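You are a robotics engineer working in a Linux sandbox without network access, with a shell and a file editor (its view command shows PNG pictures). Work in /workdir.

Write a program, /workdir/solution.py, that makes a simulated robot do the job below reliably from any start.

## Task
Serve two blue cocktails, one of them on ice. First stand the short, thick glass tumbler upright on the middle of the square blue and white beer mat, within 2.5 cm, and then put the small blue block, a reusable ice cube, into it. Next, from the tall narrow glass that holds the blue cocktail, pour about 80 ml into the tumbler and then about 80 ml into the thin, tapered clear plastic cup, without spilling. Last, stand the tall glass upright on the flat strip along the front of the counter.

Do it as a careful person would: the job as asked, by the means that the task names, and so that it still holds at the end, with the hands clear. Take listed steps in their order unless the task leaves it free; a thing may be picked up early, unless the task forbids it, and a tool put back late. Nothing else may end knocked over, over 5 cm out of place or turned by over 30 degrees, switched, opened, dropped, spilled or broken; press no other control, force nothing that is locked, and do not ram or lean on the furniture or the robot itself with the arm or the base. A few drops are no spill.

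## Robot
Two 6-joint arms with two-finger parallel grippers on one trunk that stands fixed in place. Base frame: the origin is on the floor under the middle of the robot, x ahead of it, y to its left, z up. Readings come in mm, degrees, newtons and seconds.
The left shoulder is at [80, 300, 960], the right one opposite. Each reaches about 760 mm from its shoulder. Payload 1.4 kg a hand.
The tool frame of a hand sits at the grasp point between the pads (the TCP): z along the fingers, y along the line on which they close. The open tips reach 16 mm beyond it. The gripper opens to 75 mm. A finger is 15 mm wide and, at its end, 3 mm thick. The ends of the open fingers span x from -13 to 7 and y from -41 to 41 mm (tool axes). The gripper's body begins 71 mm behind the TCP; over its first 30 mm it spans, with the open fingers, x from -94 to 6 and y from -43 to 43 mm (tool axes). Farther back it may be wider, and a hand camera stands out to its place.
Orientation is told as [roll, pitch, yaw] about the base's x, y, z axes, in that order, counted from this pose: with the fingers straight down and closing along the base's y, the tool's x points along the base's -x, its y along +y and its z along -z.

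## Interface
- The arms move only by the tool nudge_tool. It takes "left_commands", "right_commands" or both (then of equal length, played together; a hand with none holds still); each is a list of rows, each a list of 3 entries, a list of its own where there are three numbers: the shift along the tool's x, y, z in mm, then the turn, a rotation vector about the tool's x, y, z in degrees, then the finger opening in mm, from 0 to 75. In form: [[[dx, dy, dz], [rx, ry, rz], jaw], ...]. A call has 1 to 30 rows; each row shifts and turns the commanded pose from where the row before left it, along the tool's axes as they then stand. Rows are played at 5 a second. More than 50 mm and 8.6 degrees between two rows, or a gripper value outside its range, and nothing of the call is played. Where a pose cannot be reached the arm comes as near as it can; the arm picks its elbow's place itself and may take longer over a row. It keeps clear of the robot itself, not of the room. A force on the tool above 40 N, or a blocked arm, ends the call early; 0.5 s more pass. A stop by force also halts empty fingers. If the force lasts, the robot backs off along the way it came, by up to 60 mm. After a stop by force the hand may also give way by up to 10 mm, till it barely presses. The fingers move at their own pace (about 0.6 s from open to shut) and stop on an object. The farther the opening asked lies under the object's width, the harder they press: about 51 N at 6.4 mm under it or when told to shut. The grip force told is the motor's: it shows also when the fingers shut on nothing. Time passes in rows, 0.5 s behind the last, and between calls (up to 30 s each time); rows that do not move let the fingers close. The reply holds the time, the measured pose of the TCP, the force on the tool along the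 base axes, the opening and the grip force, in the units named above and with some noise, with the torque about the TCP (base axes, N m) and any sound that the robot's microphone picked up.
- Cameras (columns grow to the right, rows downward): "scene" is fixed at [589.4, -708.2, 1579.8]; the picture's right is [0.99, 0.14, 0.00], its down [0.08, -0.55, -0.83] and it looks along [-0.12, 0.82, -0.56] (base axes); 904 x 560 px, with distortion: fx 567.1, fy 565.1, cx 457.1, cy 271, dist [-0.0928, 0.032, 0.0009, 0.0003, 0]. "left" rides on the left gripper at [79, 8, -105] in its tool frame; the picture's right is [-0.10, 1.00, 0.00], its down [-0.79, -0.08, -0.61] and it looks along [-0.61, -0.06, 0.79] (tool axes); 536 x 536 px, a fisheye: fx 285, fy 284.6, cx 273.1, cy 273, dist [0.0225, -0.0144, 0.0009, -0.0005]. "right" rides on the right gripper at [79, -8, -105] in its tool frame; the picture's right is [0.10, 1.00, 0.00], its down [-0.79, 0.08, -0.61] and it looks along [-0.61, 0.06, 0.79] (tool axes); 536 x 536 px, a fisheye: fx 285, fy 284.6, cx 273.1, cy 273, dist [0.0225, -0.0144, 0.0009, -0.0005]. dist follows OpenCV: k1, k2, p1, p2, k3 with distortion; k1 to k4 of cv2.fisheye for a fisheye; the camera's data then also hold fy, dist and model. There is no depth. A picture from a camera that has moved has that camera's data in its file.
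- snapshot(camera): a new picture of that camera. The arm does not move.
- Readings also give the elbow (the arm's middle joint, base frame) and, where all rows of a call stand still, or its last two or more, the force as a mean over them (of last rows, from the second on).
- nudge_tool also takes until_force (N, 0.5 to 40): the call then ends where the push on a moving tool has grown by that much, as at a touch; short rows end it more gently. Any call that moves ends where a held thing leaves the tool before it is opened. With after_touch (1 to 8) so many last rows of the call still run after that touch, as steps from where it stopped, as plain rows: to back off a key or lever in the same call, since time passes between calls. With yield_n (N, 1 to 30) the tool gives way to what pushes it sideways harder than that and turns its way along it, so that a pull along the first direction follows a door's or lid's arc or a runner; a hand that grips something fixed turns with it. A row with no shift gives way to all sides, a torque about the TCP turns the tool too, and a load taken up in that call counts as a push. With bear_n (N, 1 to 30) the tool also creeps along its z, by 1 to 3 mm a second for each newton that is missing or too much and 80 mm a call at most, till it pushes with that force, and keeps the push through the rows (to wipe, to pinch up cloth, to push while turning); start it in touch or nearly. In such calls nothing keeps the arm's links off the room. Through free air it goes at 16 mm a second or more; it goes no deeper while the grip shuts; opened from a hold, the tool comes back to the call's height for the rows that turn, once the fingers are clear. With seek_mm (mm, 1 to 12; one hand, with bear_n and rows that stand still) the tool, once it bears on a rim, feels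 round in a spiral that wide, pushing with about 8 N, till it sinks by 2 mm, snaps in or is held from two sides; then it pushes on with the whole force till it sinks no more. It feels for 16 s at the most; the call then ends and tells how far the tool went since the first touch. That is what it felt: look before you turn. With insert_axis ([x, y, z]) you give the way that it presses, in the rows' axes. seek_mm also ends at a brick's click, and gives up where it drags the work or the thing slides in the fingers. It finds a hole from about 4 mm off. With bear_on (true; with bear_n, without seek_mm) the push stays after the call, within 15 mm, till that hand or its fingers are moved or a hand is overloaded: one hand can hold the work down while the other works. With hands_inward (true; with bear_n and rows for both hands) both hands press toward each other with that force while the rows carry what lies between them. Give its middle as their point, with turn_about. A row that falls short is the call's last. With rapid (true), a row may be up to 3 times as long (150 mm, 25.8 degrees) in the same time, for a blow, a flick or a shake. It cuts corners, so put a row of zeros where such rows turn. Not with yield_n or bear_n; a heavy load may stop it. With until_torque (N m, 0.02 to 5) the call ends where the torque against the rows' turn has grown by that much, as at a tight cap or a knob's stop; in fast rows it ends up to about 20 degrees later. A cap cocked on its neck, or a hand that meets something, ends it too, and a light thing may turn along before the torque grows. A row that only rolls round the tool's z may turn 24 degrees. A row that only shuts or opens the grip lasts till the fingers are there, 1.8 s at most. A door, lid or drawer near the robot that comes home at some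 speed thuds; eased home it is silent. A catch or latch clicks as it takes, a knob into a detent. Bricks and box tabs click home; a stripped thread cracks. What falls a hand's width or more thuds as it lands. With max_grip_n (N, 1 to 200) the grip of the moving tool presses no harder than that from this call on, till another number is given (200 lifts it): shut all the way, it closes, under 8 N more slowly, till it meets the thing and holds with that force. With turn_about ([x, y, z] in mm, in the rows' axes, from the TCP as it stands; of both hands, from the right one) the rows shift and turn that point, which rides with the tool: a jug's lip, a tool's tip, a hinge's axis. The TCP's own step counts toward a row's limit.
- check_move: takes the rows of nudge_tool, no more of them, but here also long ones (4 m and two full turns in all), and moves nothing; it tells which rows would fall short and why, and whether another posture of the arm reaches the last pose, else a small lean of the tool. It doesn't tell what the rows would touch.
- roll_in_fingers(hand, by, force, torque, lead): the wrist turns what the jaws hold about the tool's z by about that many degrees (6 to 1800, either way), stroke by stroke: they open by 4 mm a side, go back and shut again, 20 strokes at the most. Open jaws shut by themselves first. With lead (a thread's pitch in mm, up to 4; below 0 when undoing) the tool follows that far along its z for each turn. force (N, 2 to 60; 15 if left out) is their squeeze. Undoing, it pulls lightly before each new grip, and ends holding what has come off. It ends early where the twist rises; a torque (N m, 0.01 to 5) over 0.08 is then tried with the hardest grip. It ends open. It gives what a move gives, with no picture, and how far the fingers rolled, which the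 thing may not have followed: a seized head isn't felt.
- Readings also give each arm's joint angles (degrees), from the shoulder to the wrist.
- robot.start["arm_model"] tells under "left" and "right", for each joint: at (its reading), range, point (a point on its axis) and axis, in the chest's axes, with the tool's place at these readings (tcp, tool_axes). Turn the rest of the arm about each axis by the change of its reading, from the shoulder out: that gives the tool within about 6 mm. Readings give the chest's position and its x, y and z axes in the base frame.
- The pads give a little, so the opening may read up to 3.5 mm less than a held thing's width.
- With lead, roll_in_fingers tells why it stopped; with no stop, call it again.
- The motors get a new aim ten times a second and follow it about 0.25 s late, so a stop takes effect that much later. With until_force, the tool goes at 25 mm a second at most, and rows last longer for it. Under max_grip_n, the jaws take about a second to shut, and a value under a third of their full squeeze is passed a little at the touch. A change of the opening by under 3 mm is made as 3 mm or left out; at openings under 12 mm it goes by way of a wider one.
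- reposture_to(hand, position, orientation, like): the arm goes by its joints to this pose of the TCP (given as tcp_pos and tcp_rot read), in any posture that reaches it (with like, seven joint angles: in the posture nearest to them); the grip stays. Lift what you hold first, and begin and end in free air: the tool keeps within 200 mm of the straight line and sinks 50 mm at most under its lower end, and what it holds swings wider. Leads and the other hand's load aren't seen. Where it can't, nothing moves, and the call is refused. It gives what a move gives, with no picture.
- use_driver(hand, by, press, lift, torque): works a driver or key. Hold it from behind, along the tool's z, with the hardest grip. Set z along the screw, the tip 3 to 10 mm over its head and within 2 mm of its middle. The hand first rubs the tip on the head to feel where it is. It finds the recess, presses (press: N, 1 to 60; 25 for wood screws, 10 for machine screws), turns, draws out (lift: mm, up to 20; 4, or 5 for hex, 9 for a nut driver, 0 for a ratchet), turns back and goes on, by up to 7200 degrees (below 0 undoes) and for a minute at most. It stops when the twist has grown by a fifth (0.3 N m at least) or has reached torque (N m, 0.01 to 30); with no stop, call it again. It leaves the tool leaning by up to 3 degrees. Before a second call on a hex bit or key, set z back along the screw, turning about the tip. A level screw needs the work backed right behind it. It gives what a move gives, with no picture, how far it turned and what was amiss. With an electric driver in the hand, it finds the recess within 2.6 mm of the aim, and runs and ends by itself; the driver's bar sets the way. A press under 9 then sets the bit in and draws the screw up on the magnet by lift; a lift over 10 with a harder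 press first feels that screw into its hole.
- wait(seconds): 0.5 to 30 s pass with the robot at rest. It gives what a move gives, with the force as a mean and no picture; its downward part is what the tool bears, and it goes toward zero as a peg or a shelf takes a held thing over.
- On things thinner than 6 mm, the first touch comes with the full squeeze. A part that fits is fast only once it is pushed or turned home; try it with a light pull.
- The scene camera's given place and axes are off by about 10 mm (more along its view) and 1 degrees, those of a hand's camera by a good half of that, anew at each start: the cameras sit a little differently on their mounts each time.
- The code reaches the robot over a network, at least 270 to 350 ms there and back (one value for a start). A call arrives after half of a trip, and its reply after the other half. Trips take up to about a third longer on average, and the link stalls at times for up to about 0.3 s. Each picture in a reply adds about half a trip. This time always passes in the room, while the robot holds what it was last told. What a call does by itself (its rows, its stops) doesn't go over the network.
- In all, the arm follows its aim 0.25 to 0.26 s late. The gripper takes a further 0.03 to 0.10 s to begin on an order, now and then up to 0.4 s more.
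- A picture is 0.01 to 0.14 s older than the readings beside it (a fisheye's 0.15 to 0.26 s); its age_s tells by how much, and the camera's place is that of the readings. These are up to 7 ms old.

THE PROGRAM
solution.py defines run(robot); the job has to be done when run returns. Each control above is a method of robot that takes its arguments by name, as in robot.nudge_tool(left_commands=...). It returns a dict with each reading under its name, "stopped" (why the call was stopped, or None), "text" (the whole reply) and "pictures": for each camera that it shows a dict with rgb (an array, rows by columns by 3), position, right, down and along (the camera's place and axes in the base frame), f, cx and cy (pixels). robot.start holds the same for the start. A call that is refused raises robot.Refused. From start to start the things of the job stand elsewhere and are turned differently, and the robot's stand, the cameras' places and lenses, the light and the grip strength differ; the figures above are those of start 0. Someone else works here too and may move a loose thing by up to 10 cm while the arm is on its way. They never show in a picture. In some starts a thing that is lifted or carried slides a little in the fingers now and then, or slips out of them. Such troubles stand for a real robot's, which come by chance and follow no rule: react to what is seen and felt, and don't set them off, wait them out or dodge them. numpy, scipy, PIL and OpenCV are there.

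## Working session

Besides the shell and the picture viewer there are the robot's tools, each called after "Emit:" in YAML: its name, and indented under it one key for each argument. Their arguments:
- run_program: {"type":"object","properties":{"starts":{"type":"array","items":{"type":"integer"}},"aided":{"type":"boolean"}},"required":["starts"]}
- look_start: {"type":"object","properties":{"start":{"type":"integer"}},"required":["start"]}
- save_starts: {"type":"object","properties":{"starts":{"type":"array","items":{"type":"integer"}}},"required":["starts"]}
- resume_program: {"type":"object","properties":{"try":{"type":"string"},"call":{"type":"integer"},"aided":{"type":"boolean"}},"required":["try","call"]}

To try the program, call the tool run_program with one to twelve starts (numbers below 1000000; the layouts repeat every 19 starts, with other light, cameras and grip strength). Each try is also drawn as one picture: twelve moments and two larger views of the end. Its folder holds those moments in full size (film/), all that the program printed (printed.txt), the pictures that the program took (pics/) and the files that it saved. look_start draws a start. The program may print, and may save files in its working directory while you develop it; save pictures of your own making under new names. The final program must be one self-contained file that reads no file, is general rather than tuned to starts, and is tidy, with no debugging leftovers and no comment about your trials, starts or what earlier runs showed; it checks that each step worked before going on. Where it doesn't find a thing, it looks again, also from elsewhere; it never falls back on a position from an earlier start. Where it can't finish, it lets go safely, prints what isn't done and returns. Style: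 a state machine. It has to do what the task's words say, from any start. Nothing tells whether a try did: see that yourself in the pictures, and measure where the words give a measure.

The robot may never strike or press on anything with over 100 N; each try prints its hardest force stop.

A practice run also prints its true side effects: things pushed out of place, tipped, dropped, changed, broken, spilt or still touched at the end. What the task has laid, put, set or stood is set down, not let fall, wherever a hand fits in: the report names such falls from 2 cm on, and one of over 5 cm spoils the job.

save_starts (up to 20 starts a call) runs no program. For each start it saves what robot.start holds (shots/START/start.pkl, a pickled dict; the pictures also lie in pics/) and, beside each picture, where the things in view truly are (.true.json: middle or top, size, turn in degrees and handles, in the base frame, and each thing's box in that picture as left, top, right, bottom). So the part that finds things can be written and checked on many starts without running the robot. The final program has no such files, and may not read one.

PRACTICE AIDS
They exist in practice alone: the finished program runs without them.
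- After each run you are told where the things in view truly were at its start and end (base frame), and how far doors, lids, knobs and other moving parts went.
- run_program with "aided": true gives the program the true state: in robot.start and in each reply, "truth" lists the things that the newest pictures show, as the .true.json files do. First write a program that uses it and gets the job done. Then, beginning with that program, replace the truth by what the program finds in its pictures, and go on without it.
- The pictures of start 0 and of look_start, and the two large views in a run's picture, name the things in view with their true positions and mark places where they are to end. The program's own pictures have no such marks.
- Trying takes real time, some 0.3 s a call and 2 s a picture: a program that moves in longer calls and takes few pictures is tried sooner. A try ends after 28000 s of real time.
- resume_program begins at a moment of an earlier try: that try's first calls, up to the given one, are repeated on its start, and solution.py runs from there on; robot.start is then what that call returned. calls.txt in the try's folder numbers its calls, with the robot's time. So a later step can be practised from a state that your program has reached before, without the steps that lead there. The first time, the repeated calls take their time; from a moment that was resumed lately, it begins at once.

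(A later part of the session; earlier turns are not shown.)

```bash
cd /workdir && cat src/j_crew.py src/k_job.py
```

```text
# ---------------------------------------------------------------- looking, taking and setting down

class Crew:
    """The two hands and the scene camera, with what they do for more than one step of the job."""

    HELD_WIDTHS = {"tumbler": (0.8, 14.0), "cube": (39.0, 50.0), "glass": (55.0, 67.0)}

    def __init__(self, robot):
        self.hands = [Hand(robot, "left", 1), Hand(robot, "right", -1)]
        self.scene = SceneCamera(robot)
        self.world = Map([self.scene, *self.hands])
        self.planner = Planner(self.world)
        self.hand = self.hands[1]   # the one at work; the other is parked

    # -- going about

    @staticmethod
    def rest(hand):
        return np.array([311.0, 367.0 * hand.side, 1075.0]), attitude(15 * hand.side, 25)

    def go(self, pose):
        hand = self.hand
        if np.linalg.norm(pose[0] - hand.aim[0]) + 100 * np.linalg.norm(pose[1] - hand.aim[1]) > 0.5:
            speed, rate = (110.0, 25.0) if hand.load else (170.0, 35.0)
            hand.move(self.planner.route(hand, pose), speed, rate, trim=hand.trim if hand.load else 0 * hand.trim)
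            self.check_hold()

    def park(self):
        self.go(self.rest(self.hand))

    def use(self, hand):
        if hand is not self.hand:
            self.park()
            self.hand = hand

    # -- looking

    def spot(self, view, name, region, least):
        """Seeks a thing in a region of a view and enters it on the map. Returns whether it was found."""
        world, shape, clean = self.world, SHAPES[name], copy.copy(view)
        others = world.places.keys() - {name, "mat"}
        clean.usable = view.usable.copy()
        for other in others - {"cube"}:
            ring = view.project(world.places[other][:3] + SHAPES[other].outline(None)[0])
            cv2.polylines(clean.usable, [np.rint(ring).astype(np.int32)], True, 0, 5)
            if name == "mat":
                clean.hide(view.project(world.places[other][:3] + 0.9 * SHAPES[other].hull()), 0)
        lifts, leeway = ((-16, 0, 16), 30) if view.fisheye else ((0,), 55 if shape.height < 50 else 35)
        for sighting in find(clean, shape, region, lifts, leeway):
            crowded = name != "mat" and any(flat_distance(sighting.place, world.places[other])
                                            < shape.radius + SHAPES[other].radius - 22 for other in others)
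            if sighting.score >= least and not crowded:
                world.absorb(view, name, sighting)
                return True
        return False

    def update(self, view, name, far=True):
        """Seeks a thing where the map has it, then farther off. Returns whether it was found."""
        middle, corners = self.world.places[name][:2], np.array([[-1], [1]])
        return (self.spot(view, name, middle + corners * min(25 + 2 * self.world.doubt(name), 70), 0.55)
                or far and self.spot(view, name, middle + corners * 130, 0.68))

    def glance(self):
        """Brings the map up to date from the scene camera. The cup is too faint for that."""
        view = self.scene.look()
        for name in SHAPES:
            if name != "cup" and name in self.world.places:
                self.update(view, name)
            elif name != "cup" and name not in self.world.confirmed:
                self.spot(view, name, WORK_AREA, 0.6)
        return view

    def observe(self, wanted=None):
        """Takes a picture with the hand at work and notes all that shows well. Returns it and the names found."""
        hand, world, found = self.hand, self.world, set()
        world.loosen(hand, 0.12)
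        view = hand.look()
        position, axes = hand.pose()
        for name in [name for name in SHAPES if name in world.places]:
            share, distance, slope = self.planner.sights(hand, position[None], axes[None], name, world.places[name])
            if name == wanted or share > 0.6 and distance < 450 and slope > SHAPES[name].lowest_view:
                if self.update(view, name):
                    found.add(name)
        world.confirmed |= found
        return view, found

    def inspect(self, name, near):
        """Looks at a thing from about a pose and, if it doesn't show, again from elsewhere. Returns the view."""
        for higher in (0, 70, 140):
            pose, cost = self.planner.vantage(self.hand, name, self.world.places[name], raised(near, higher))
            if cost < np.inf:
                self.go(pose)
                view, found = self.observe(name)
                if name in found:
                    return view
            self.glance()
        self.world.forget(name)
        raise Setback(f"the {name} can't be seen where it stood")

    def search(self, name, scene):
        """Looks for a thing from above: where the map has it, where the scene camera suggests, then all over."""
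        shape, world, looked = SHAPES[name], self.world, []
        level = COUNTER + shape.foot
        guesses = [world.places[name].copy()] if name in world.places else []
        guesses += shape.candidates(scene, WORK_AREA, np.array([level]), 3)
        guesses += list(np.stack(combinations((690, 480), (-200, 0, 200, -400, 400), [level], [0]), 1))
        for guess in guesses:
            if any(flat_distance(guess, done) < 70 for done in looked):
                continue
            looked.append(guess)
            hands = [self.hand] if self.hand.load else self.hands
            options = [(*self.planner.vantage(hand, name, guess, hand.aim), hand) for hand in hands]
            pose, cost, hand = min(options, key=lambda option: option[1] + (option[2] is not self.hand))
            if cost < np.inf:
                self.use(hand)
                self.go(pose)
                view, found = self.observe()
                if name not in found:
                    world.forget(name)
                if name in found or self.spot(view, name, guess[:2] + [[-130], [130]], 0.6):
                    world.confirmed.add(name)
                    return
        raise Setback(f"the {name} can't be found")

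    # -- taking and setting down

    def check_hold(self):
        hand = self.hand
        if hand.load and hand.width() < max(hand.load.width - 5, 0.4 * hand.load.width):
            raise Setback(f"the {hand.load.name} slipped out")

    def pick(self, name, onward):
        """Takes a thing and lifts it, with a grasp from which the job can go on (see Planner.grasp)."""
        world, planner, hands = self.world, self.planner, self.hands
        for _ in range(4):
            grasp = planner.grasp(hands, name, onward)
            if not grasp:
                raise Setback(f"the {name} can't be taken")
            self.use(grasp.hand)
            hand, before = self.hand, world.places[name].copy()
            hand.grip(OPENINGS[name])
            self.inspect(name, grasp.ready)
            grasp = planner.grasp([hand], name, onward)
            if grasp and flat_distance(before, world.places[name]) < 25:
                break
        else:
            raise Setback(f"the {name} doesn't stay put")
        self.go(grasp.ready)
        hand.settle()
        self.before_grasp(name)
        hand.move([grasp.pose], speed=60.0)
        hand.settle(tries=2)
        position, axes = hand.pose()
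        foot = (world.places[name][:3] - position) @ axes
        foot[1] = grasp.load.foot[1]
        width, (narrowest, widest) = hand.grip(0.0), self.HELD_WIDTHS[name]
        if not narrowest < width < widest:
            hand.grip(OPENINGS[name])
            hand.move([grasp.ready], speed=60.0)
            raise Setback(f"the fingers missed the {name}")
        hand.load = grasp.load._replace(foot=foot, width=width)
        hand.centre = hand.load.centre()
        self.taken_from = world.places.pop(name)
        world.loosen(hand, 0.2)
        hand.move([raised(grasp.pose, LIFT)], speed=30.0, weight=SHAPES[name].weight)
        self.check_hold()
        hand.settle(4.0, 2.0, tries=2)

    def before_grasp(self, name):
        if name == "glass":
            self.hand.look()

    def set_down(self, pose):
        """Stands the load down at a pose of the tool, lets go and draws back."""
        hand, name = self.hand, self.hand.load.name
        self.go(raised(pose, LIFT))
        hand.settle(3.0, 1.5, tries=2)
        hand.move([raised(pose, 6)], speed=40.0)
        hand.settle(3.0, 1.5, tries=1)
        hand.move([raised(pose, -6)], speed=15.0, weight=0.0, trim=np.zeros(6))
        self.check_hold()
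        position, axes = hand.pose()
        hand.grip(OPENINGS[name])
        self.world.put(name, np.r_[position + axes @ hand.load.foot, bearing(axes @ hand.load.axes[:, 0])], 6.0)
        self.unload()
        hand.move([(position, axes), (position + retreat(name, axes), axes)], speed=60.0)

    def unload(self):
        self.hand.load = None
        self.world.loosen(self.hand, 0.2)

    def stand_at(self, spots):
        """Stands the load on the handiest of some spots."""
        pose, comfort = self.planner.placing(self.hand, self.hand.load, spots) if len(spots) else (None, -1)
        if comfort < 0:
            raise Setback(f"there is no place for the {self.hand.load.name}")
        self.set_down(pose)


# ---------------------------------------------------------------- the job

class Job:
    """The state machine. Each state is a method that returns the next state, or None at the end."""

    SERVING = 80.0   # ml
    SETBACKS = 10

    def __init__(self, robot):
        self.robot, self.crew = robot, Crew(robot)
        self.world, self.planner = self.crew.world, self.crew.planner
        self.strip = None                           # an x that lies well on the counter's front strip
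        self.iced = self.glass_stood = False
        self.served = {"tumbler": 0.0, "cup": 0.0}  # ml
        self.volume = None                          # ml in the tall glass
        self.lag = 0.0                              # tilt that a pour needs beyond the reckoned one
        self.setbacks = 0

    def run(self):
        state = self.prepare
        while state:
            try:
                state = state()
            except (Setback, self.robot.Refused) as setback:
                print(f"Setback: {setback}")
                self.setbacks += 1
                state = (self.recover if self.setbacks < self.SETBACKS
                         else self.give_up if self.setbacks < self.SETBACKS + 3 else None)
        for step in self.undone():
            print(f"Not done: {step}")

    # -- what is left to do

    def off_mat(self):
        places = self.world.places
        return flat_distance(places["tumbler"], places["mat"]) if {"tumbler", "mat"} <= places.keys() else np.inf

    def thirsty(self):
        return [name for name, served in self.served.items() if served < self.SERVING - 7]

    def undone(self):
        return (["standing the tumbler on the mat"] * (self.off_mat() > 20)
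                + ["putting the ice cube into the tumbler"] * (not self.iced)
                + [f"pouring into the {name}" for name in self.thirsty()]
                + ["standing the tall glass on the strip"] * (not self.glass_stood))

    def choose(self):
        """The first step that isn't done."""
        load = self.crew.hand.load
        if self.world.confirmed != SHAPES.keys():
            return self.survey
        if load and load.name == "glass":
            return self.pour if self.iced and self.thirsty() else self.stand_glass
        if load:
            return self.place_tumbler if load.name == "tumbler" else self.lower_cube
        if self.off_mat() > 14:
            return self.take_tumbler
        if not self.iced:
            return self.take_cube
        return self.take_glass if self.thirsty() or not self.glass_stood else self.finish

    # -- states

    def prepare(self):
        for hand in self.crew.hands:
            position, axes = hand.aim
            hand.move([(at_height(position, max(position[2], 1000)), axes), self.crew.rest(hand)])
            hand.calibrate()
        return self.survey

    def survey(self):
        scene = self.crew.glance()
        for name in ("glass", "tumbler", "mat", "cube", "cup"):
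            if name not in self.world.confirmed:
                self.crew.search(name, scene)
        if self.strip is None:
            self.strip = np.mean([self.world.places[name][0] for name in ("glass", "tumbler", "mat", "cube")])
        return self.choose()

    def take(self, name, onward):
        """Picks a thing up; where that can't be done, first moves the tall glass away or the thing nearer."""
        crew, planner, places = self.crew, self.planner, self.world.places
        crew.glance()
        if planner.grasp(crew.hands, name, onward):
            return crew.pick(name, onward)
        spots = planner.free_spots(name, [self.strip - 40, self.strip], np.arange(-120, 121, 30))
        if name != "glass":
            glass = places.pop("glass")
            if planner.grasp(crew.hands, name, onward):
                spots = planner.free_spots("glass", [self.strip], np.arange(-480, 121, 30))
                spots = spots[[min(flat_distance(spot, places[k]) for k in (name, "mat")) > 200 for spot in spots]]
                name = "glass"
            places["glass"] = glass
        if not len(spots):
            raise Setback(f"there is no room for the {name}")
        crew.pick(name, lambda hand, load: planner.placing(hand, load, spots)[1])
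        crew.stand_at(spots)

    def take_tumbler(self):
        self.take("tumbler", lambda hand, load: self.planner.placing(hand, load, [self.world.top("mat")])[1])
        return self.choose()

    def place_tumbler(self):
        crew, hand = self.crew, self.crew.hand
        for _ in range(3):
            before = self.world.top("mat")
            crew.inspect("mat", raised(self.planner.placing(hand, hand.load, [before])[0], LIFT))
            if flat_distance(before, self.world.top("mat")) < 25:
                break
        crew.stand_at([self.world.top("mat")])
        crew.inspect("tumbler", hand.aim)
        return self.choose()

    def cube_placing(self, hand, load):
        return self.planner.placing(hand, load, [self.world.top("tumbler") - 45 * UP], ["tumbler"])

    def take_cube(self):
        self.take("cube", lambda hand, load: self.cube_placing(hand, load)[1])
        return self.choose()

    def lower_cube(self):
        crew, hand = self.crew, self.crew.hand
        for _ in range(4):
            pose, comfort = self.cube_placing(hand, hand.load)
            if comfort < 0:
                raise Setback("the tumbler is out of reach")
            view = crew.inspect("tumbler", raised(pose, 65))
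            self.measure_cube(view)
            axes = pose[1]
            hover = self.world.top("tumbler") + 12 * UP - axes @ hand.load.foot, axes
            if flat_distance(hover[0], hand.pose()[0]) < 20:
                break
        crew.go(raised(hover, 6))
        hand.move([hover], speed=40.0)
        hand.settle(1.5, 1.2)
        opening = hand.load.width + 7
        depth = self.room_for_fingers(hover, opening)
        hand.move([raised(hover, -depth / 2)], speed=40.0)
        hand.settle(2.0, 2.0, tries=1)
        hand.move([raised(hover, -depth)], speed=30.0)
        crew.check_hold()
        if hand.error()[0][2] < -14:
            hand.move([raised(hover, 6)], speed=40.0, trim=np.zeros(6))
            raise Setback("the cube caught on the rim")
        hand.grip(opening)
        crew.unload()
        hand.move([raised(hover, 6)], speed=60.0, weight=0.0)
        hand.grip(OPENINGS["cube"])
        crew.inspect("tumbler", hand.aim)
        self.iced = True
        return self.choose()

    def measure_cube(self, view):
        hand = self.crew.hand
        position, axes = hand.true_pose(view.read_pose, hand.offsets)
        place = np.r_[position + axes @ hand.load.foot, bearing(axes @ hand.load.axes[:, 0])]
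        sighting = fit(hand.masked(view, hand.width(), None), CUBE, place, (20, 10, 4, 2, 1.5))
        self.cube_sighting = sighting, place
        if sighting.score > 0.5:
            frame = turn([*sighting.tilt, 0]) @ turn([0, 0, sighting.place[3]])
            foot = sighting.place[:3] + CUBE.height * (UP - frame[:, 2])
            hand.load = hand.load._replace(foot=(foot - position) @ axes, axes=axes.T @ frame)

    def room_for_fingers(self, pose, opening):
        """How far the tool can sink from a pose before the fingers meet the tumbler's rim or the cube its floor."""
        layers = FINGER.reshape(-1, 6, 3)
        points = np.linspace(layers[:-1], layers[1:], 12).reshape(-1, 3)
        points = posed(both_fingers(points, opening), *pose) - self.world.top("tumbler")
        to_floor = (pose[0] + pose[1] @ self.crew.hand.load.foot)[2] - COUNTER - 18
        return min(points[np.hypot(points[:, 0], points[:, 1]) > 35.5, 2].min(), to_floor)

    def take_glass(self):
        def onward(hand, load):
            comforts = [self.planner.pour(hand, load, name)[1] for name in self.thirsty()] + [10]
            return min(comforts[0], max(min(comforts), 1))

        self.take("glass", onward)
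        self.glass_stood = False
        return self.choose()

    def gauge(self, view, expected):
        """The volume in the held glass."""
        hand = self.crew.hand
        bounds = (55, 135) if expected is None else GLASS_FLOOR + (expected + np.array([-40, 40])) / volume_at(GLASS_FLOOR + 1)
        level, score = read_level(hand.in_tool_axes(view), hand.load, UP @ hand.pose()[1], *bounds)
        self.gauged = level, score
        return volume_at(level)

    def pour(self):
        crew, hand, target = self.crew, self.crew.hand, self.thirsty()[0]
        for _ in range(3):
            before = self.world.top(target)
            pour, comfort = self.planner.pour(hand, hand.load, target)
            if comfort < 0:
                return self.stand_glass
            positions, axes = pour.poses(self.world, hand.load, np.zeros(1))
            crew.inspect(target, (positions[0], axes[0]))
            if flat_distance(before, self.world.top(target)) < 25:
                break
        positions, axes = pour.poses(self.world, hand.load, np.zeros(1))
        crew.go((positions[0], axes[0]))
        hand.settle(4.0, 1.0, tries=2)
        self.volume = self.gauge(hand.look(), self.volume)
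        for short in (25, 0, 0, 0, 0):
            wanted = self.volume - (self.SERVING - short - self.served[target])
            tilt = self.tip(pour, brimming_tilt(self.volume) + self.lag - 6, brimming_tilt(wanted) + self.lag)
            volume = self.gauge(hand.look(), (wanted + self.volume) / 2 if self.volume - wanted < 30 else wanted)
            self.lag = tilt - brimming_tilt(volume)
            self.served[target] += self.volume - volume
            self.volume = volume
            if target not in self.thirsty():
                return self.choose()
        raise Setback(f"too little runs into the {target}")

    def tip(self, pour, brink, tilt):
        """Tips the glass briskly to `brink`, slowly on to `tilt` and back upright. Returns the tilt it had."""
        crew, hand = self.crew, self.crew.hand

        def sweep(start, end, rate, **options):
            tilts = np.linspace(start, end, 2 + int(abs(end - start) / 4))[1:]
            hand.move(list(zip(*pour.poses(self.world, hand.load, tilts))), 110.0, rate, **options)
            crew.check_hold()

        def reached():
            return np.degrees(np.arccos((hand.pose()[1] @ hand.load.axes)[2, 2]))

        trim = hand.trim
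        sweep(0, brink, 22.0)
        hand.settle(3.0, 1.0, tries=2)
        sweep(brink, tilt, 4.0)
        self.while_pouring()
        hand.reading = self.robot.wait(seconds=2.0)
        had = reached()
        sweep(tilt, 0, 25.0, trim=trim)
        hand.settle(4.0, 1.0, tries=1)
        return had

    def while_pouring(self):
        pass

    def stand_glass(self):
        crew = self.crew
        crew.glance()
        ys = np.arange(-480, 241, 30) if not self.thirsty() else np.arange(-90, 91, 30)
        crew.stand_at(self.planner.free_spots("glass", [self.strip - 20, self.strip, self.strip + 20], ys))
        crew.inspect("glass", crew.hand.aim)
        self.glass_stood = not self.thirsty()
        return self.choose()

    def finish(self):
        self.crew.park()
        self.crew.glance()
        return self.choose() if self.off_mat() > 20 else None

    def recover(self):
        crew, hand = self.crew, self.crew.hand
        hand.reading = self.robot.wait(seconds=0.5)
        if hand.load and hand.width() < max(hand.load.width - 5, 0.4 * hand.load.width):
            self.world.forget(hand.load.name)
            crew.unload()
            hand.move([raised(hand.aim, 40)], speed=60.0, weight=0.0, trim=np.zeros(6))
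        return self.choose()

    def give_up(self):
        if self.crew.hand.load:
            name = self.crew.hand.load.name
            self.crew.stand_at(self.planner.free_spots(name, [self.strip], np.arange(-480, 481, 30)))
        self.crew.park()


def run(robot):
    Job(robot).run()
```

```bash
cd /workdir && cat dev/devlog.py dev/e5.py dev/mk.sh dev/notes.sh; cat dev/fake.py; cat dev/tpose.py; ls runs | tail -20
```

```text
import pickle, time as _time, traceback
LOG = []
np.set_printoptions(precision=1, suppress=True, linewidth=200)
NM = {'tumbler': 'tumbler', 'glass': 'tall glass', 'cup': 'plastic cup', 'mat': 'beer mat', 'cube': 'small block'}
JOB = []
class Rec:
    def __init__(s, robot):
        s.r = robot; s.start = robot.start; s.Refused = robot.Refused; s.tag = ''; s.truth = {}; s.n = 0; s.t = 0; s.stack = []
        s.add('start', {}, robot.start)
    def add(s, name, kw, r):
        d = {k: (v if k != 'pictures' else {c: {a: b for a, b in pc.items() if a != 'rgb'} for c, pc in v.items()}) for k, v in r.items()}
        d['call'] = name; d['kw'] = kw; d['tag'] = '/'.join(s.stack); d['n'] = s.n; s.t = r.get('time', s.t)
        if JOB:
            d['hands'] = {h.name: dict(command=h.command, aim=h.aim, weight=h.weight, centre=h.centre, offsets=h.offsets.copy(), mount=h.mount, stated=h.stated_mount, trim=h.trim,
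                                       load=h.load and tuple(h.load), opening=h.opening) for h in JOB[0].crew.hands}
            d['places'] = {k: v.copy() for k, v in JOB[0].world.places.items()}; d['scene'] = JOB[0].crew.scene.offsets.copy(); d['volume'] = JOB[0].volume
        for t in r.get('truth', []): s.truth[t['name']] = t
        LOG.append(d)
    def __getattr__(s, name):
        def f(**kw):
            s.n += 1; r = getattr(s.r, name)(**kw); s.add(name, kw, r)
            if r.get('stopped'): say('STOPPED', r['stopped'])
            for k in r:
                if 'sound' in k or 'hear' in k: say(k, r[k])
            return r
        return f
def say(*a):
    print('#%d t%.0f' % (REC.n, REC.t), *a, file=NOTES, flush=True)
def wrap(cls, name, after=None, loud=False):
    f = getattr(cls, name)
    def g(self, *a, **k):
        REC.stack.append(name)
        if loud: say('==' if cls is Job else '--', name, *[x for x in a if isinstance(x, (str, float))])
        try:
            r = f(self, *a, **k)
        except Setback as e:
            if not getattr(e, 'told', 0): say('SETBACK', e); e.told = 1
            raise
        finally:
            REC.stack.pop()
        if after: after(self, r, *a, **k)
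        return r
    setattr(cls, name, g)
def tru(name):
    t = REC.truth.get(NM[name])
    return np.array([t['centre'][0], t['centre'][1], t['foot_top_z'][0]]) if t else np.zeros(3)
def a_absorb(w, r, view, name, s):
    say('  saw', getattr(view.eye, 'name', 'scene'), name, 'score %.2f' % s.score, 'z %.1f' % (s.place[2] - COUNTER - SHAPES[name].foot), 'tilt', s.tilt, 'd %.0f' % np.linalg.norm(view.position - s.place[:3]), 'map-true', (w.places[name][:3] - tru(name))[:2])
def a_spot(c, r, view, name, region, least):
    if not r: say('  miss', getattr(view.eye, 'name', 'scene'), name, 'span %.0f' % np.ptp(np.array(region)[:, 0]))
def a_settle(h, r, *a, **k):
    say('  settled', h.name, 'at', h.aim[0].round(), 'err', *h.error(), 'trim', h.trim)
def a_pick(c, r, name, onward):
    say('  holds', name, c.hand.name, 'pitch', c.hand.load.pitch, 'az %.0f' % (bearing(c.hand.aim[1][:, 1]) - 90), 'width', c.hand.load.width, c.hand.width(), 'foot', c.hand.load.foot, 'offsets', c.hand.offsets)
def instrument(robot):
    global REC, NOTES
    NOTES = open('notes.txt', 'w'); REC = Rec(robot)
    for n in 'prepare survey take_tumbler place_tumbler take_cube lower_cube take_glass pour stand_glass finish recover give_up'.split(): wrap(Job, n, loud=True)
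    wrap(Map, 'absorb', a_absorb); wrap(Crew, 'spot', a_spot); wrap(Hand, 'settle', a_settle); wrap(Crew, 'pick', a_pick, True)
    for n in 'search inspect set_down'.split(): wrap(Crew, n, loud=True)
    wrap(Hand, 'calibrate', lambda h, r: say('  mount', h.name, r, h.mount[0] - h.stated_mount[0]))
    wrap(Hand, 'grip', lambda h, r, o: say('  grip', o, '->', r, 'err', *h.error()))
    for cls, n, f in EXTRA: wrap(cls, n, f)
    job = Job(REC); JOB.append(job)
    return job
EXTRA = [
    (Job, 'gauge', lambda j, r, *a: say('  GAUGE', r, 'expected', a[-1], getattr(j, 'gauged', ''))),
    (Job, 'tip', lambda j, r, *a: say('  TIP', a, 'had', r)),
    (Job, 'room_for_fingers', lambda j, r, *a: say('  depth', r)),
    (Job, 'measure_cube', lambda j, r, *a: say('  cube in hand', j.cube_sighting[0].score, j.cube_sighting[0].place - j.cube_sighting[1], j.cube_sighting[0].tilt)),
]
def finish_log():
    pickle.dump(LOG, open('log.pkl', 'wb'))
    if JOB: say('END', JOB[0].served, JOB[0].volume, 'setbacks', JOB[0].setbacks)


def run(robot):
    job = instrument(robot); Job.SETBACKS = 4
    Job.while_pouring = lambda j: (j.crew.hand.look(), j.crew.scene.look())
    try:
        job.run()
    except Exception:
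        traceback.print_exc(); say(traceback.format_exc())
    finally:
        finish_log()
#!/bin/bash
cd /workdir; cat src/*.py dev/devlog.py dev/$1.py > solution.py; python3 -m py_compile solution.py
#!/bin/bash
# notes.sh pattern runs...
p=$1; shift
for r in "$@"; do echo "### $r"; sed 's/np.float64//g; s/\[ */[/g; s/  */ /g; s/\([0-9]\.[0-9][0-9]\)[0-9]*/\1/g' $r/notes.txt | grep -E "$p" | cut -c1-200; done
"""kinematic dry run without pictures: perception replaced by the truth"""
import sys; sys.path.insert(0,'/workdir/dev')
from truepose import *
from scipy.spatial.transform import Rotation as Ro
def dry(s,rng=None,verbose=False):
    m=module(); d,T=shot(s); TR={n:tplace(T[NM[n]]) for n in m.SHAPES}
    if rng is not None:
        for _ in range(100):
            n=rng.choice(['mat','cube','glass','tumbler']); p=TR[n]+np.r_[rng.uniform(30,100)*m.heading(rng.uniform(0,360)),rng.uniform(0,90)]
            if TR['cup'][0]-295<p[0]<TR['cup'][0]-75 and all(m.flat_distance(p,TR[o])>m.SHAPES[n].radius+m.SHAPES[o].radius+15 for o in TR if o!=n): TR[n]=p; break
    class R:
        Refused=KeyError; start=d; t=0; pics=0; hold=0
        def __init__(s): s.r=dict(d); s.P={h:(np.array(d[h+'_tcp_pos']),Ro.from_euler('xyz',d[h+'_tcp_rot'],degrees=True).as_matrix()@m.FINGERS_DOWN) for h in('left','right')}
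        def nudge_tool(s,**kw):
            (k,rows),=[(k,v) for k,v in kw.items() if k.endswith('commands')]; h=k[:-9]; p,A=s.P[h]; assert 1<=len(rows)<=30
            H=J.crew.hands[h=='right']
            for a,b,w in rows:
                assert np.linalg.norm(a)<50 and np.linalg.norm(b)<8.6,(a,b); p=p+A@a; A=A@m.turn(b)
                e=H.arm.ease(H.arm.posture(p,A)[0])
                if e<-3: print('   ease',s_,round(e,1),p)
            s.P[h]=p,A; s.t+=len(rows)*.2+.8; s.r=dict(s.r,stopped=None,time=s.t)
            if H.load: p,A=H.arm.pose(H.arm.posture(p,A)[0]+H.arm.give(p,A,H.weight,H.centre))
            s.r[h+'_tcp_pos']=p; s.r[h+'_tcp_rot']=Ro.from_matrix(A@m.FINGERS_DOWN).as_euler('xyz',degrees=True)
            if w<1:
                if not H.load: n=min(('tumbler','cube','glass'),key=lambda n:np.linalg.norm(J.world.top(n)-p) if n in J.world.places else 1e9); s.hold={'tumbler':4,'cube':43,'glass':61}[n]
                w=s.hold
            s.r[h+'_grip_width']=w; return s.r
        def wait(s,seconds): s.t+=seconds; return s.r
    s_=s; r=R(); J=m.Job(r); W=J.world; states=[]
    def see(n):
        W.put(n,W.places.get(n,TR[n]),5)
    def glance(c):
        r.pics+=1
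        for n in TR:
            if n!='cup' and n not in W.confirmed: see(n)
    def observe(c,wanted=None):
        r.pics+=1; f=set(); p,A=c.hand.pose()
        for n in list(W.places):
            a,b,e=c.planner.sights(c.hand,p[None],A[None],n,W.places[n])
            if n==wanted or a>.6 and b<450 and e>m.SHAPES[n].lowest_view: f.add(n); see(n)
            if n==wanted and verbose: print('   look',n,a,b,e)
        W.confirmed|=f; return None,f
    m.Crew.glance=glance; m.Crew.observe=observe; m.Hand.calibrate=lambda h:True; m.Hand.look=lambda h:None
    m.Shape.candidates=lambda sh,*a:[TR[n] for n in TR if m.SHAPES[n] is sh]; m.Cube.candidates=m.Shape.candidates
    m.Crew.spot=lambda c,v,n,*a:(see(n),True)[1]
    for k in('measure_cube','measure_glass','check_cube'): setattr(m.Job,k,lambda j,*a:True)
    V=[232]; m.Job.gauge=lambda j,v,e:V[0]
    tip=m.Job.tip
    def tip2(j,p,*a):
        o=tip(j,p,*a); V[0]=min(v for v in range(0,V[0]+1) if m.brimming_tilt(v)<=o or v==V[0]); return o
    m.Job.tip=tip2
    pick=m.Crew.pick
    def pick2(c,n,o): pick(c,n,o); states.append('%s:%s%d'%(n,c.hand.name[0],c.hand.load.pitch))
    m.Crew.pick=pick2
    room=m.Job.room_for_fingers
    def room2(j,pose,o):
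        x=room(j,pose,o); states.append('fall %d'%((pose[0]+pose[1]@j.crew.hand.load.foot)[2]-x-916)); return x
    m.Job.room_for_fingers=room2
    t0=time.time(); J.run(); print(s,'t %.0f pics %d cpu %.1f'%(r.t,r.pics,time.time()-t0),states,'setbacks',J.setbacks,{n:TR[n][:2].round().tolist() for n in TR} if J.setbacks else '')
if __name__=='__main__':
    seed=int(sys.argv[1])
    for s in [int(a) for a in sys.argv[2:]] or range(19): dry(s,np.random.default_rng(seed*100+s) if seed else None,len(sys.argv)>2)
from util import *
from scipy.signal import find_peaks
m=module(); D=pickle.load(open('/tmp/gdata.pkl','rb')); rng=np.random.default_rng(0); ims=[]
pat=sys.argv[1] if len(sys.argv)>1 else ''
for d in D:
    if not d['load'] or not d['name'].startswith(pat): continue
    v=m.View(d['pic']); v.position,v.axes=d['mount']; L=m.Load(*d['load']); c=m.CloseUp(v)
    t0=time.time(); play=np.array([9,4,1.5,1.5,6.]); L2,sc=c.locate(L,play,rng); a=c.last; c.locate(L,play,rng)
    lv=np.arange(20,135,.25); S=c.level_scores(L2,m.UP@d['pose'][1],lv); pk=find_peaks(S,distance=14)[0]; pk=pk[np.argsort(-S[pk])][:3]
    print(d['name'],a[0].round(1),'%.2f'%sc,a[1],'%.2f'%a[2][0],'d%.1f'%np.abs(a[0]-c.last[0]).max(),'|',' '.join('%.1f:%.2f'%(lv[k],S[k]) for k in pk),'V %.0f was %.0f'%(m.volume_at(lv[pk[0]]),d['vol']),'%.1fs'%(time.time()-t0))
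    im=big(v,2); b=m.bearing((v.position-L2.foot)@L2.axes)
    for z in(0,13,lv[pk[0]]): dots(im,v.project(m.posed(m.wall(b+np.linspace(-70,70,20),z),L2.foot,L2.axes)))
    dots(im,v.project(m.posed(m.wall(np.linspace(0,360,40),150),L2.foot,L2.axes)))
    ims.append(label(im[40:900,330:770][::-1,::-1].copy(),d['name']))
pickle.dump(ims,open('/tmp/ims.pkl','wb'))
002_start0
003_start0
004_start0
007_start0
007_start12
007_start14
008_start0
008_start1
008_start17
008_start5
```

```bash
cd /workdir && cat dev/runv.py dev/util.py dev/mont.py; dev/notes.sh '==|--|saw (left|right)|miss (left|right)' runs/008_start1 | cut -c1-120 | head -90
```

```text
from truepose import *
import copy
def replay(m,run,want=lambda r:True):
    """yields (record, hand, view, truth) for each picture of a run, with the hand's state as it was"""
    log=pickle.load(open(run+'/log.pkl','rb')); T={}
    class R: pass
    r0=R(); r0.start=dict(log[0]); r0.start['pictures']={c:load(f'{run}/pics/000_{c}.png') for c in('left','right')}
    H={'left':m.Hand(r0,'left',1),'right':m.Hand(r0,'right',-1)}; last=log[0]
    fs=iter([f for f in sorted(glob.glob(run+'/pics/*.png'),key=lambda f:int(os.path.basename(f).split('_')[0])) if not os.path.basename(f).startswith('000_')])
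    for i,r in enumerate(log):
        for t in r.get('truth',[]): T[t['name']]=t
        if 'left_tcp_pos' in r: last=r
        if i==0 or not r['pictures']: continue
        F={c:next(fs) for c in r['pictures']}
        if not want(r): continue
        c,f=list(F.items())[0]; assert c in os.path.basename(f),(c,f); r['file']=f
        pic=load(f); nxt=log[min(i+1,len(log)-1)]; r['next']=nxt
        class Rob:
            def snapshot(s,camera): return {'pictures':{camera:pic}}
        if c=='scene':
            sc=m.SceneCamera(Rob()); sc.offsets=nxt['scene']; yield r,None,sc.look(),dict(T); continue
        h=H[c]; S=r['hands'][c]; h.robot=Rob(); h.reading=last; h.offsets=nxt['hands'][c]['offsets']; h.mount=log[-1]['hands'][c]['mount']; h.opening=S['opening']
        h.load=S['load'] and m.Load(*S['load']); h.aim=S['aim']
        yield r,h,h.look(),dict(T)
import sys,os,json,glob,pickle,time,types
import numpy as np, cv2
np.set_printoptions(precision=2,suppress=True,linewidth=220)
def build(upto='zz'):
    fs=[f for f in sorted(glob.glob('/workdir/src/*.py')) if os.path.basename(f)<=upto]
    return ''.join(open(f).read() for f in fs)
def module(upto='zz'):
    src=build(upto); open('/tmp/built.py','w').write(src)
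    m=types.ModuleType('sol'); exec(compile(src,'/tmp/built.py','exec'),m.__dict__); return m
from cam import load,runpics,save,curves,circ,seg,rpy2R,R2rpy
def shot(s):
    d=pickle.load(open(f'/workdir/shots/{s}/start.pkl','rb'))
    T={t['name']:t for t in json.load(open(f'/workdir/shots/{s}/pics/000_scene.true.json'))['things']}
    return d,T
def shots(): return sorted(int(os.path.basename(p)) for p in glob.glob('/workdir/shots/*'))
def big(v,S=2): return cv2.resize(np.clip(v.rgb,0,255).astype(np.uint8),None,fx=S,fy=S,interpolation=cv2.INTER_CUBIC)
def dots(im,uv,S=2,col=(255,0,0),r=1):
    for p in np.reshape(uv,(-1,2)):
        if np.all(np.abs(p)<5000): cv2.circle(im,tuple(np.round(((p+.5)*S-.5)*16).astype(int)),int(r*16),col,-1,cv2.LINE_AA,4)
    return im
def label(im,t):
    im=np.ascontiguousarray(im); cv2.putText(im,str(t),(3,13),0,0.45,(255,255,0),1,cv2.LINE_AA); return im
def drawn(m,shape,v,place,tilt=(0,0)):
    fr=m.turn([tilt[0],tilt[1],0])@m.turn([0,0,place[3]]); hub=shape.height*m.UP
    loc,tan=shape.outline((v.position-place[:3]-hub)@fr+hub); W=(loc-hub)@fr.T+hub+place[:3]
    px=v.project(W); return W,px,m.across(v.project(W+.1*tan@fr.T)-px)
import sys
from PIL import Image, ImageDraw
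import os
def mont(files,out='/tmp/a.png',cols=3,scale=1.0,rot=True):
    ims=[]
    for f in files:
        im=Image.open(f).convert('RGB')
        if rot and im.size[0]==im.size[1]: im=im.rotate(180)
        if scale!=1: im=im.resize((int(im.size[0]*scale),int(im.size[1]*scale)),Image.LANCZOS)
        ImageDraw.Draw(im).text((4,4),os.path.basename(f),fill=(255,255,0))
        ims.append(im)
    w=max(i.size[0] for i in ims); h=max(i.size[1] for i in ims)
    cols=min(cols,len(ims))
    W=Image.new('RGB',(w*cols,h*((len(ims)+cols-1)//cols)))
    for i,im in enumerate(ims): W.paste(im,((i%cols)*w,(i//cols)*h))
    W.save(out)
if __name__=='__main__':
    mont(sys.argv[3:],cols=int(sys.argv[1]),scale=float(sys.argv[2]))
### runs/008_start1
#0 t0 == prepare
#4 t7 == survey
#5 t7 -- search glass
#7 t12 saw right glass score 0.88 z 1.5 tilt [-1.1 -2.1] d 326 map-true [-7.5 -0.4]
#7 t12 -- search tumbler
#10 t18 saw left mat score 1.00 z 13.3 tilt [-0.3 -3.5] d 440 map-true [-7.5 -3.5]
#10 t18 saw left tumbler score 0.93 z 0.2 tilt [-0.7 -0.8] d 309 map-true [-9.5 -2.2]
#10 t18 -- search cube
#12 t22 saw left mat score 0.98 z 3.0 tilt [-0.8 0.1] d 269 map-true [-10.3 -3.1]
#12 t22 saw left cube score 0.97 z 1.4 tilt [-0.2 0.1] d 211 map-true [-10.1 -2.2]
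#12 t22 -- search cup
#15 t31 saw right cup score 0.66 z 1.3 tilt [0.1 -1.4] d 274 map-true [-6.4 -4.5]
#15 t31 == take_tumbler
#16 t31 -- pick tumbler
#17 t36 -- inspect tumbler
#19 t40 saw right tumbler score 0.72 z 7.4 tilt [1.1 0.7] d 217 map-true [-7.8 -0.9]
#29 t59 == place_tumbler
#29 t59 -- inspect mat
#31 t63 saw right mat score 0.80 z 0.2 tilt [-0.2 0.2] d 176 map-true [-8.5 -1.4]
#31 t63 -- set_down
#38 t79 -- inspect tumbler
#40 t81 saw right tumbler score 0.75 z 0.6 tilt [-0.3 0.4] d 238 map-true [-9.7 3.2]
#40 t81 saw right cup score 0.81 z -4.2 tilt [-0.9 -0.2] d 343 map-true [-5. 1.]
#40 t81 == take_cube
#41 t81 -- pick cube
#42 t84 -- inspect cube
#44 t86 saw right cube score 0.97 z -1.2 tilt [0.3 0.3] d 195 map-true [-9.1 1.2]
#51 t101 == lower_cube
#51 t101 -- inspect tumbler
#53 t104 saw right tumbler score 0.95 z 3.1 tilt [0.3 -0. ] d 262 map-true [-8.5 2.4]
#53 t104 saw right cup score 0.70 z -4.4 tilt [-0.6 0.4] d 408 map-true [-4.6 0.4]
#53 t104 -- inspect tumbler
#55 t108 saw right tumbler score 0.94 z 2.9 tilt [0.1 -0.3] d 274 map-true [-8.3 2.6]
#55 t108 -- inspect tumbler
#57 t111 saw right tumbler score 0.94 z 0.6 tilt [-0.4 0.3] d 284 map-true [-8.2 2.6]
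#57 t111 saw right cup score 0.72 z -3.7 tilt [-0.2 0.5] d 441 map-true [-4.8 0. ]
#57 t111 -- inspect tumbler
#59 t115 saw right tumbler score 0.84 z -1.8 tilt [-0. 0.2] d 289 map-true [-8.3 2.6]
#59 t115 saw right cup score 0.69 z -4.4 tilt [-0.4 -0.9] d 352 map-true [-4.5 0.5]
#68 t135 -- inspect tumbler
#69 t135 saw right tumbler score 0.86 z 2.4 tilt [0.4 -0.8] d 233 map-true [-8.5 3.4]
#69 t135 saw right cup score 0.77 z -3.0 tilt [-0.7 0. ] d 352 map-true [-4.7 0.7]
#69 t135 == take_glass
#70 t135 -- pick glass
#71 t138 -- inspect glass
#73 t141 saw right glass score 0.91 z -1.7 tilt [-0.6 -0.3] d 269 map-true [-7.6 1.1]
#73 t141 saw right tumbler score 0.69 z -4.0 tilt [0.1 0.2] d 419 map-true [-7.9 3.2]
#73 t141 saw right cup score 0.75 z -3.0 tilt [-0.4 0.6] d 432 map-true [-4.1 1. ]
#81 t160 == pour
#81 t160 -- inspect tumbler
#83 t164 saw right tumbler score 0.85 z 7.4 tilt [0.3 -0.3] d 256 map-true [-7.8 3.1]
#105 t213 == pour
#105 t213 -- inspect cup
#107 t219 saw right cup score 0.89 z -3.9 tilt [-0.1 -0.3] d 259 map-true [-4.7 1. ]
#128 t267 == stand_glass
#129 t267 -- set_down
#137 t287 -- inspect glass
#139 t290 saw right glass score 0.91 z -2.2 tilt [-0. 0.1] d 302 map-true [-7.2 1.5]
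#139 t290 saw right tumbler score 0.78 z -0.6 tilt [0.9 1. ] d 389 map-true [-8. 2.7]
#139 t290 saw right cup score 0.60 z -1.9 tilt [0.5 1.6] d 424 map-true [-5.1 1. ]
#139 t290 == finish
```

```bash
cd /workdir && cat > dev/tice.py <<'E'
from runv import *
m=module(); ims=[]
for run in sorted(glob.glob('runs/008*')):
    L=[]
    for r,h,v,T in replay(m,run,lambda r:'lower_cube' in r['tag'] or 'place_tumbler' in r['tag']):
        if h and not h.load: L.append((r,h.name,v))
    for r,hn,v in L:
        p=r['next']['places']['tumbler']; c=v.project(p[:3]+45*m.UP).astype(int)
        im=np.pad(np.clip(v.rgb,0,255).astype(np.uint8),((150,150),(150,150),(0,0)))[c[1]+150-100:c[1]+150+100,c[0]+150-100:c[0]+150+100]
        ims.append(label(cv2.resize(im[::-1,::-1],None,fx=1.6,fy=1.6,interpolation=cv2.INTER_CUBIC),run[5:]+' '+str(r['n'])))
W=np.vstack([np.hstack(ims[0::2]),np.hstack(ims[1::2])]); cv2.imwrite('/tmp/a.png',W[...,::-1])
E
python3 dev/tice.py
```

```text
(no output)
```

View /tmp/a.png

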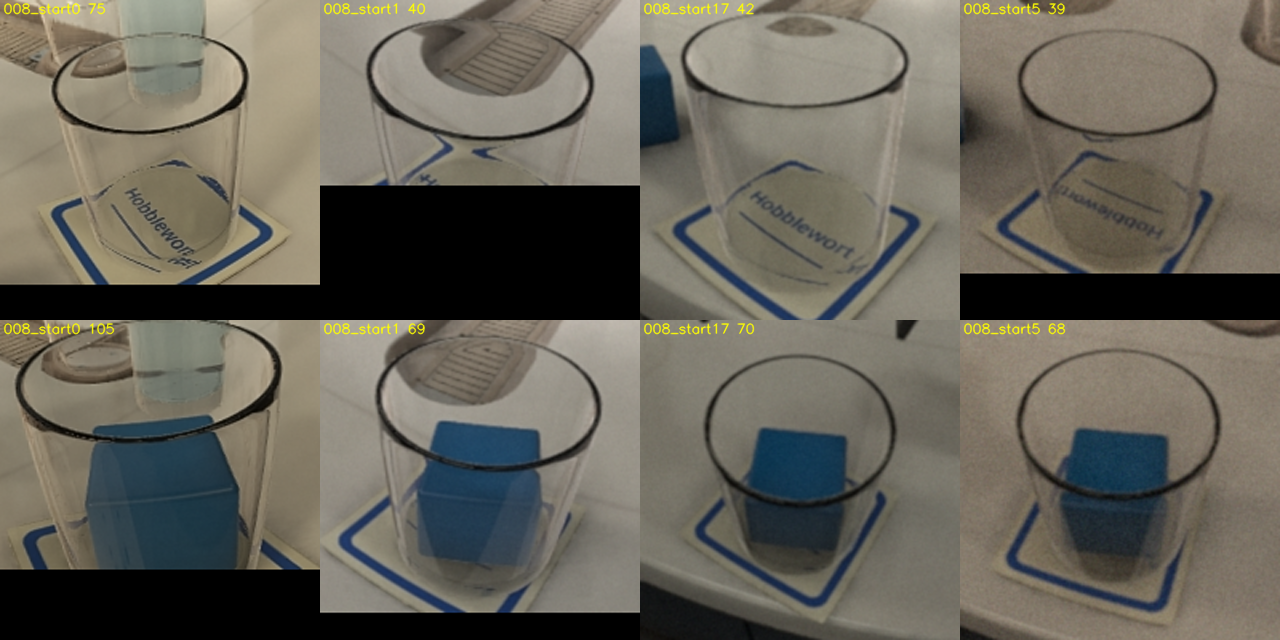

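```bash
cd /workdir && dev/notes.sh 'cube in hand|depth|holds' runs/008* | cut -c1-150; cat > /tmp/t.py <<'E'
import numpy as np
H=np.linspace(13.3,150,275); R=np.interp(H,[13.3,150],[27.45,30]); dh=H[1]-H[0]
def vol(l): return np.interp(l,H,np.cumsum(np.pi*R**2)*dh/1000)
def held(t):
    c=np.clip((R[-1]-(150-H)/np.tan(np.radians(t)))/R,-1,1)
    return np.sum(R**2*(np.arccos(c)-c*np.sqrt(1-c*c)))*dh/1000
T=np.linspace(89.5,30,300); V=[held(t) for t in T]
for t,l in [(69.2,79.2),(73.5,64),(68.3,84.2),(73.7,65.2),(68.3,81.5),(73.5,65.2),(74.4,61.5),(69.07,78.8),(78.9,40.8),(81.1,34.2),(79.4,41.5),(81.4,34),(80.7,35),(73.1,65),(77.9,47.8)]:
    print(t,l,'%.0f lag %.1f'%(vol(l),t-np.interp(vol(l),V,T)))
print([ (l,round(vol(l))) for l in (90.5,94.5)], [(v,round(np.interp(v,V,T),1)) for v in (200,150,120,70,40,25,15)])
E
python3 /tmp/t.py
```

```text
### runs/008_start0
#65 t160 holds tumbler left pitch 52.0 az 20 width 6.6 6.4 foot [63.6 37.5 56.2] offsets [-1.1 0.5 -0.2 1.2 -4.8 0.4 2.4 4.2 3.3]
#87 t203 holds cube left pitch 52.0 az -17 width 44.4 44.4 foot [34.4 -0. 25.3] offsets [-1. 0.8 -0.4 1.3 -4.6 0.2 3. 3.7 3.2]
#89 t207 cube in hand 0.78 [-1.2 2.7 -0.7 7.7] [4.1 2.5]
#91 t210 cube in hand 0.92 [1.9 -6.9 -0.6 -6.9] [1. 0.6]
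#93 t213 cube in hand 0.86 [0.5 -0.3 -0.2 1.9] [1.5 0.6]
#95 t216 cube in hand 0.89 [0.8 -1.7 0.4 -1.7] [1.2 1. ]
#98 t222 depth 58.40
#120 t266 holds glass right pitch 75.0 az 11 width 61.2 61.2 foot [84.1 0. 21.9] offsets [-0.6 -0.1 0. 0.6 -0.9 -1.8 -0.3 -2.9 1. ]
### runs/008_start1
#29 t59 holds tumbler right pitch 60.0 az 30 width 6.9 6.5 foot [74.8 37.5 49.6] offsets [-0.2 0.4 -0.1 2.7 -1. -1.2 -1.9 -2.4 1.6]
#51 t101 holds cube right pitch 40.0 az 44 width 44.3 44.3 foot [29.8 0. 37.4] offsets [0.1 0.2 0. 2.3 -0.7 -0.9 -2.9 -1. 1.7]
#53 t104 cube in hand 0.90 [0. 0.3 0.1 0.3] [0. -0.3]
#55 t108 cube in hand 0.89 [0.6 0.4 -0. -0.3] [-0.5 0.5]
#57 t111 cube in hand 0.91 [-0.6 -0.5 -0. -0.1] [0.5 -0.7]
#59 t115 cube in hand 0.91 [-0.6 0.2 0. -0.1] [-0.3 -0.7]
#62 t122 depth 64.32
#81 t160 holds glass right pitch 75.0 az 36 width 60.9 60.9 foot [84.1 0. 21.9] offsets [0. 0.5 -0.3 2. -0.8 -0.8 -5.1 -0.5 1.8]
### runs/008_start17
#30 t61 holds tumbler right pitch 45.0 az 6 width 6.1 5.8 foot [57.9 37.5 63.4] offsets [-0.2 0.6 -0.1 3.3 0.6 -0.1 2.6 -0.3 1.8]
#54 t105 holds cube right pitch 17.0 az 56 width 44.3 44.3 foot [8.5 0. 47.6] offsets [-0.2 0. 0.4 3.2 1. 0.2 3.2 0.9 0.4]
#56 t108 cube in hand 0.95 [-0.7 -0.3 -1.3 0.4] [0.4 0.3]
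#58 t110 cube in hand 0.95 [-0.5 -0.5 0. 0. ] [0.6 -0.5]
#60 t113 cube in hand 0.95 [0.2 -0.1 -0.1 -0.1] [0.2 -0. ]
#62 t116 cube in hand 0.95 [-0.2 0.1 0. 0. ] [-0.1 -0.2]
#64 t122 depth 67.88
#81 t154 holds glass right pitch 75.0 az 12 width 61.6 61.6 foot [84.2 0. 22.7] offsets [0. -0.1 0.5 3.3 1.1 0.4 4.2 1.7 1.1]
### runs/008_start5
#28 t53 holds tumbler right pitch 52.0 az 20 width 6.6 6.6 foot [62.8 37.5 56.8] offsets [0.3 0.4 -0. 1.1 0.8 -2.2 0.9 1.9 1.3]
#51 t96 holds cube right pitch 24.0 az 43 width 44.6 44.6 foot [14.8 -0. 44.9] offsets [0.2 0. -0.1 1.3 1.1 -1.8 2.5 2.9 1.1]
#53 t101 cube in hand 0.93 [-0.2 0.2 0.1 0.3] [-0.3 -0.3]
#55 t104 cube in hand 0.93 [-0.6 0.1 0. 0.2] [-0.1 -0.6]
#57 t107 cube in hand 0.93 [-0.2 -0.5 -0.1 -0.1] [0.6 -0.4]
#59 t110 cube in hand 0.93 [-0.7 0.1 0. 0.2] [0. -0.9]
#62 t116 depth 64.32
#80 t149 holds glass right pitch 75.0 az 6 width 61.1 61.1 foot [84.4 0. 22.5] offsets [0.5 0. 0. 1.3 1.1 -1.1 4.2 2.4 1.3]
69.2 79.2 164 lag 1.8
73.5 64 125 lag 1.9
68.3 84.2 177 lag 2.5
73.7 65.2 128 lag 2.4
68.3 81.5 170 lag 1.6
73.5 65.2 128 lag 2.2
74.4 61.5 119 lag 2.1
69.07 78.8 163 lag 1.5
78.9 40.8 68 lag 1.0
81.1 34.2 51 lag 1.2
79.4 41.5 69 lag 1.7
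81.4 34 51 lag 1.5
80.7 35 53 lag 1.1
73.1 65 128 lag 1.8
77.9 47.8 85 lag 1.9
[(90.5, 194), (94.5, 204)] [(200, np.float64(62.6)), (150, np.float64(69.0)), (120, np.float64(72.2)), (70, np.float64(77.6)), (40, np.float64(81.3)), (25, np.float64(83.4)), (15, np.float64(85.1))]
```

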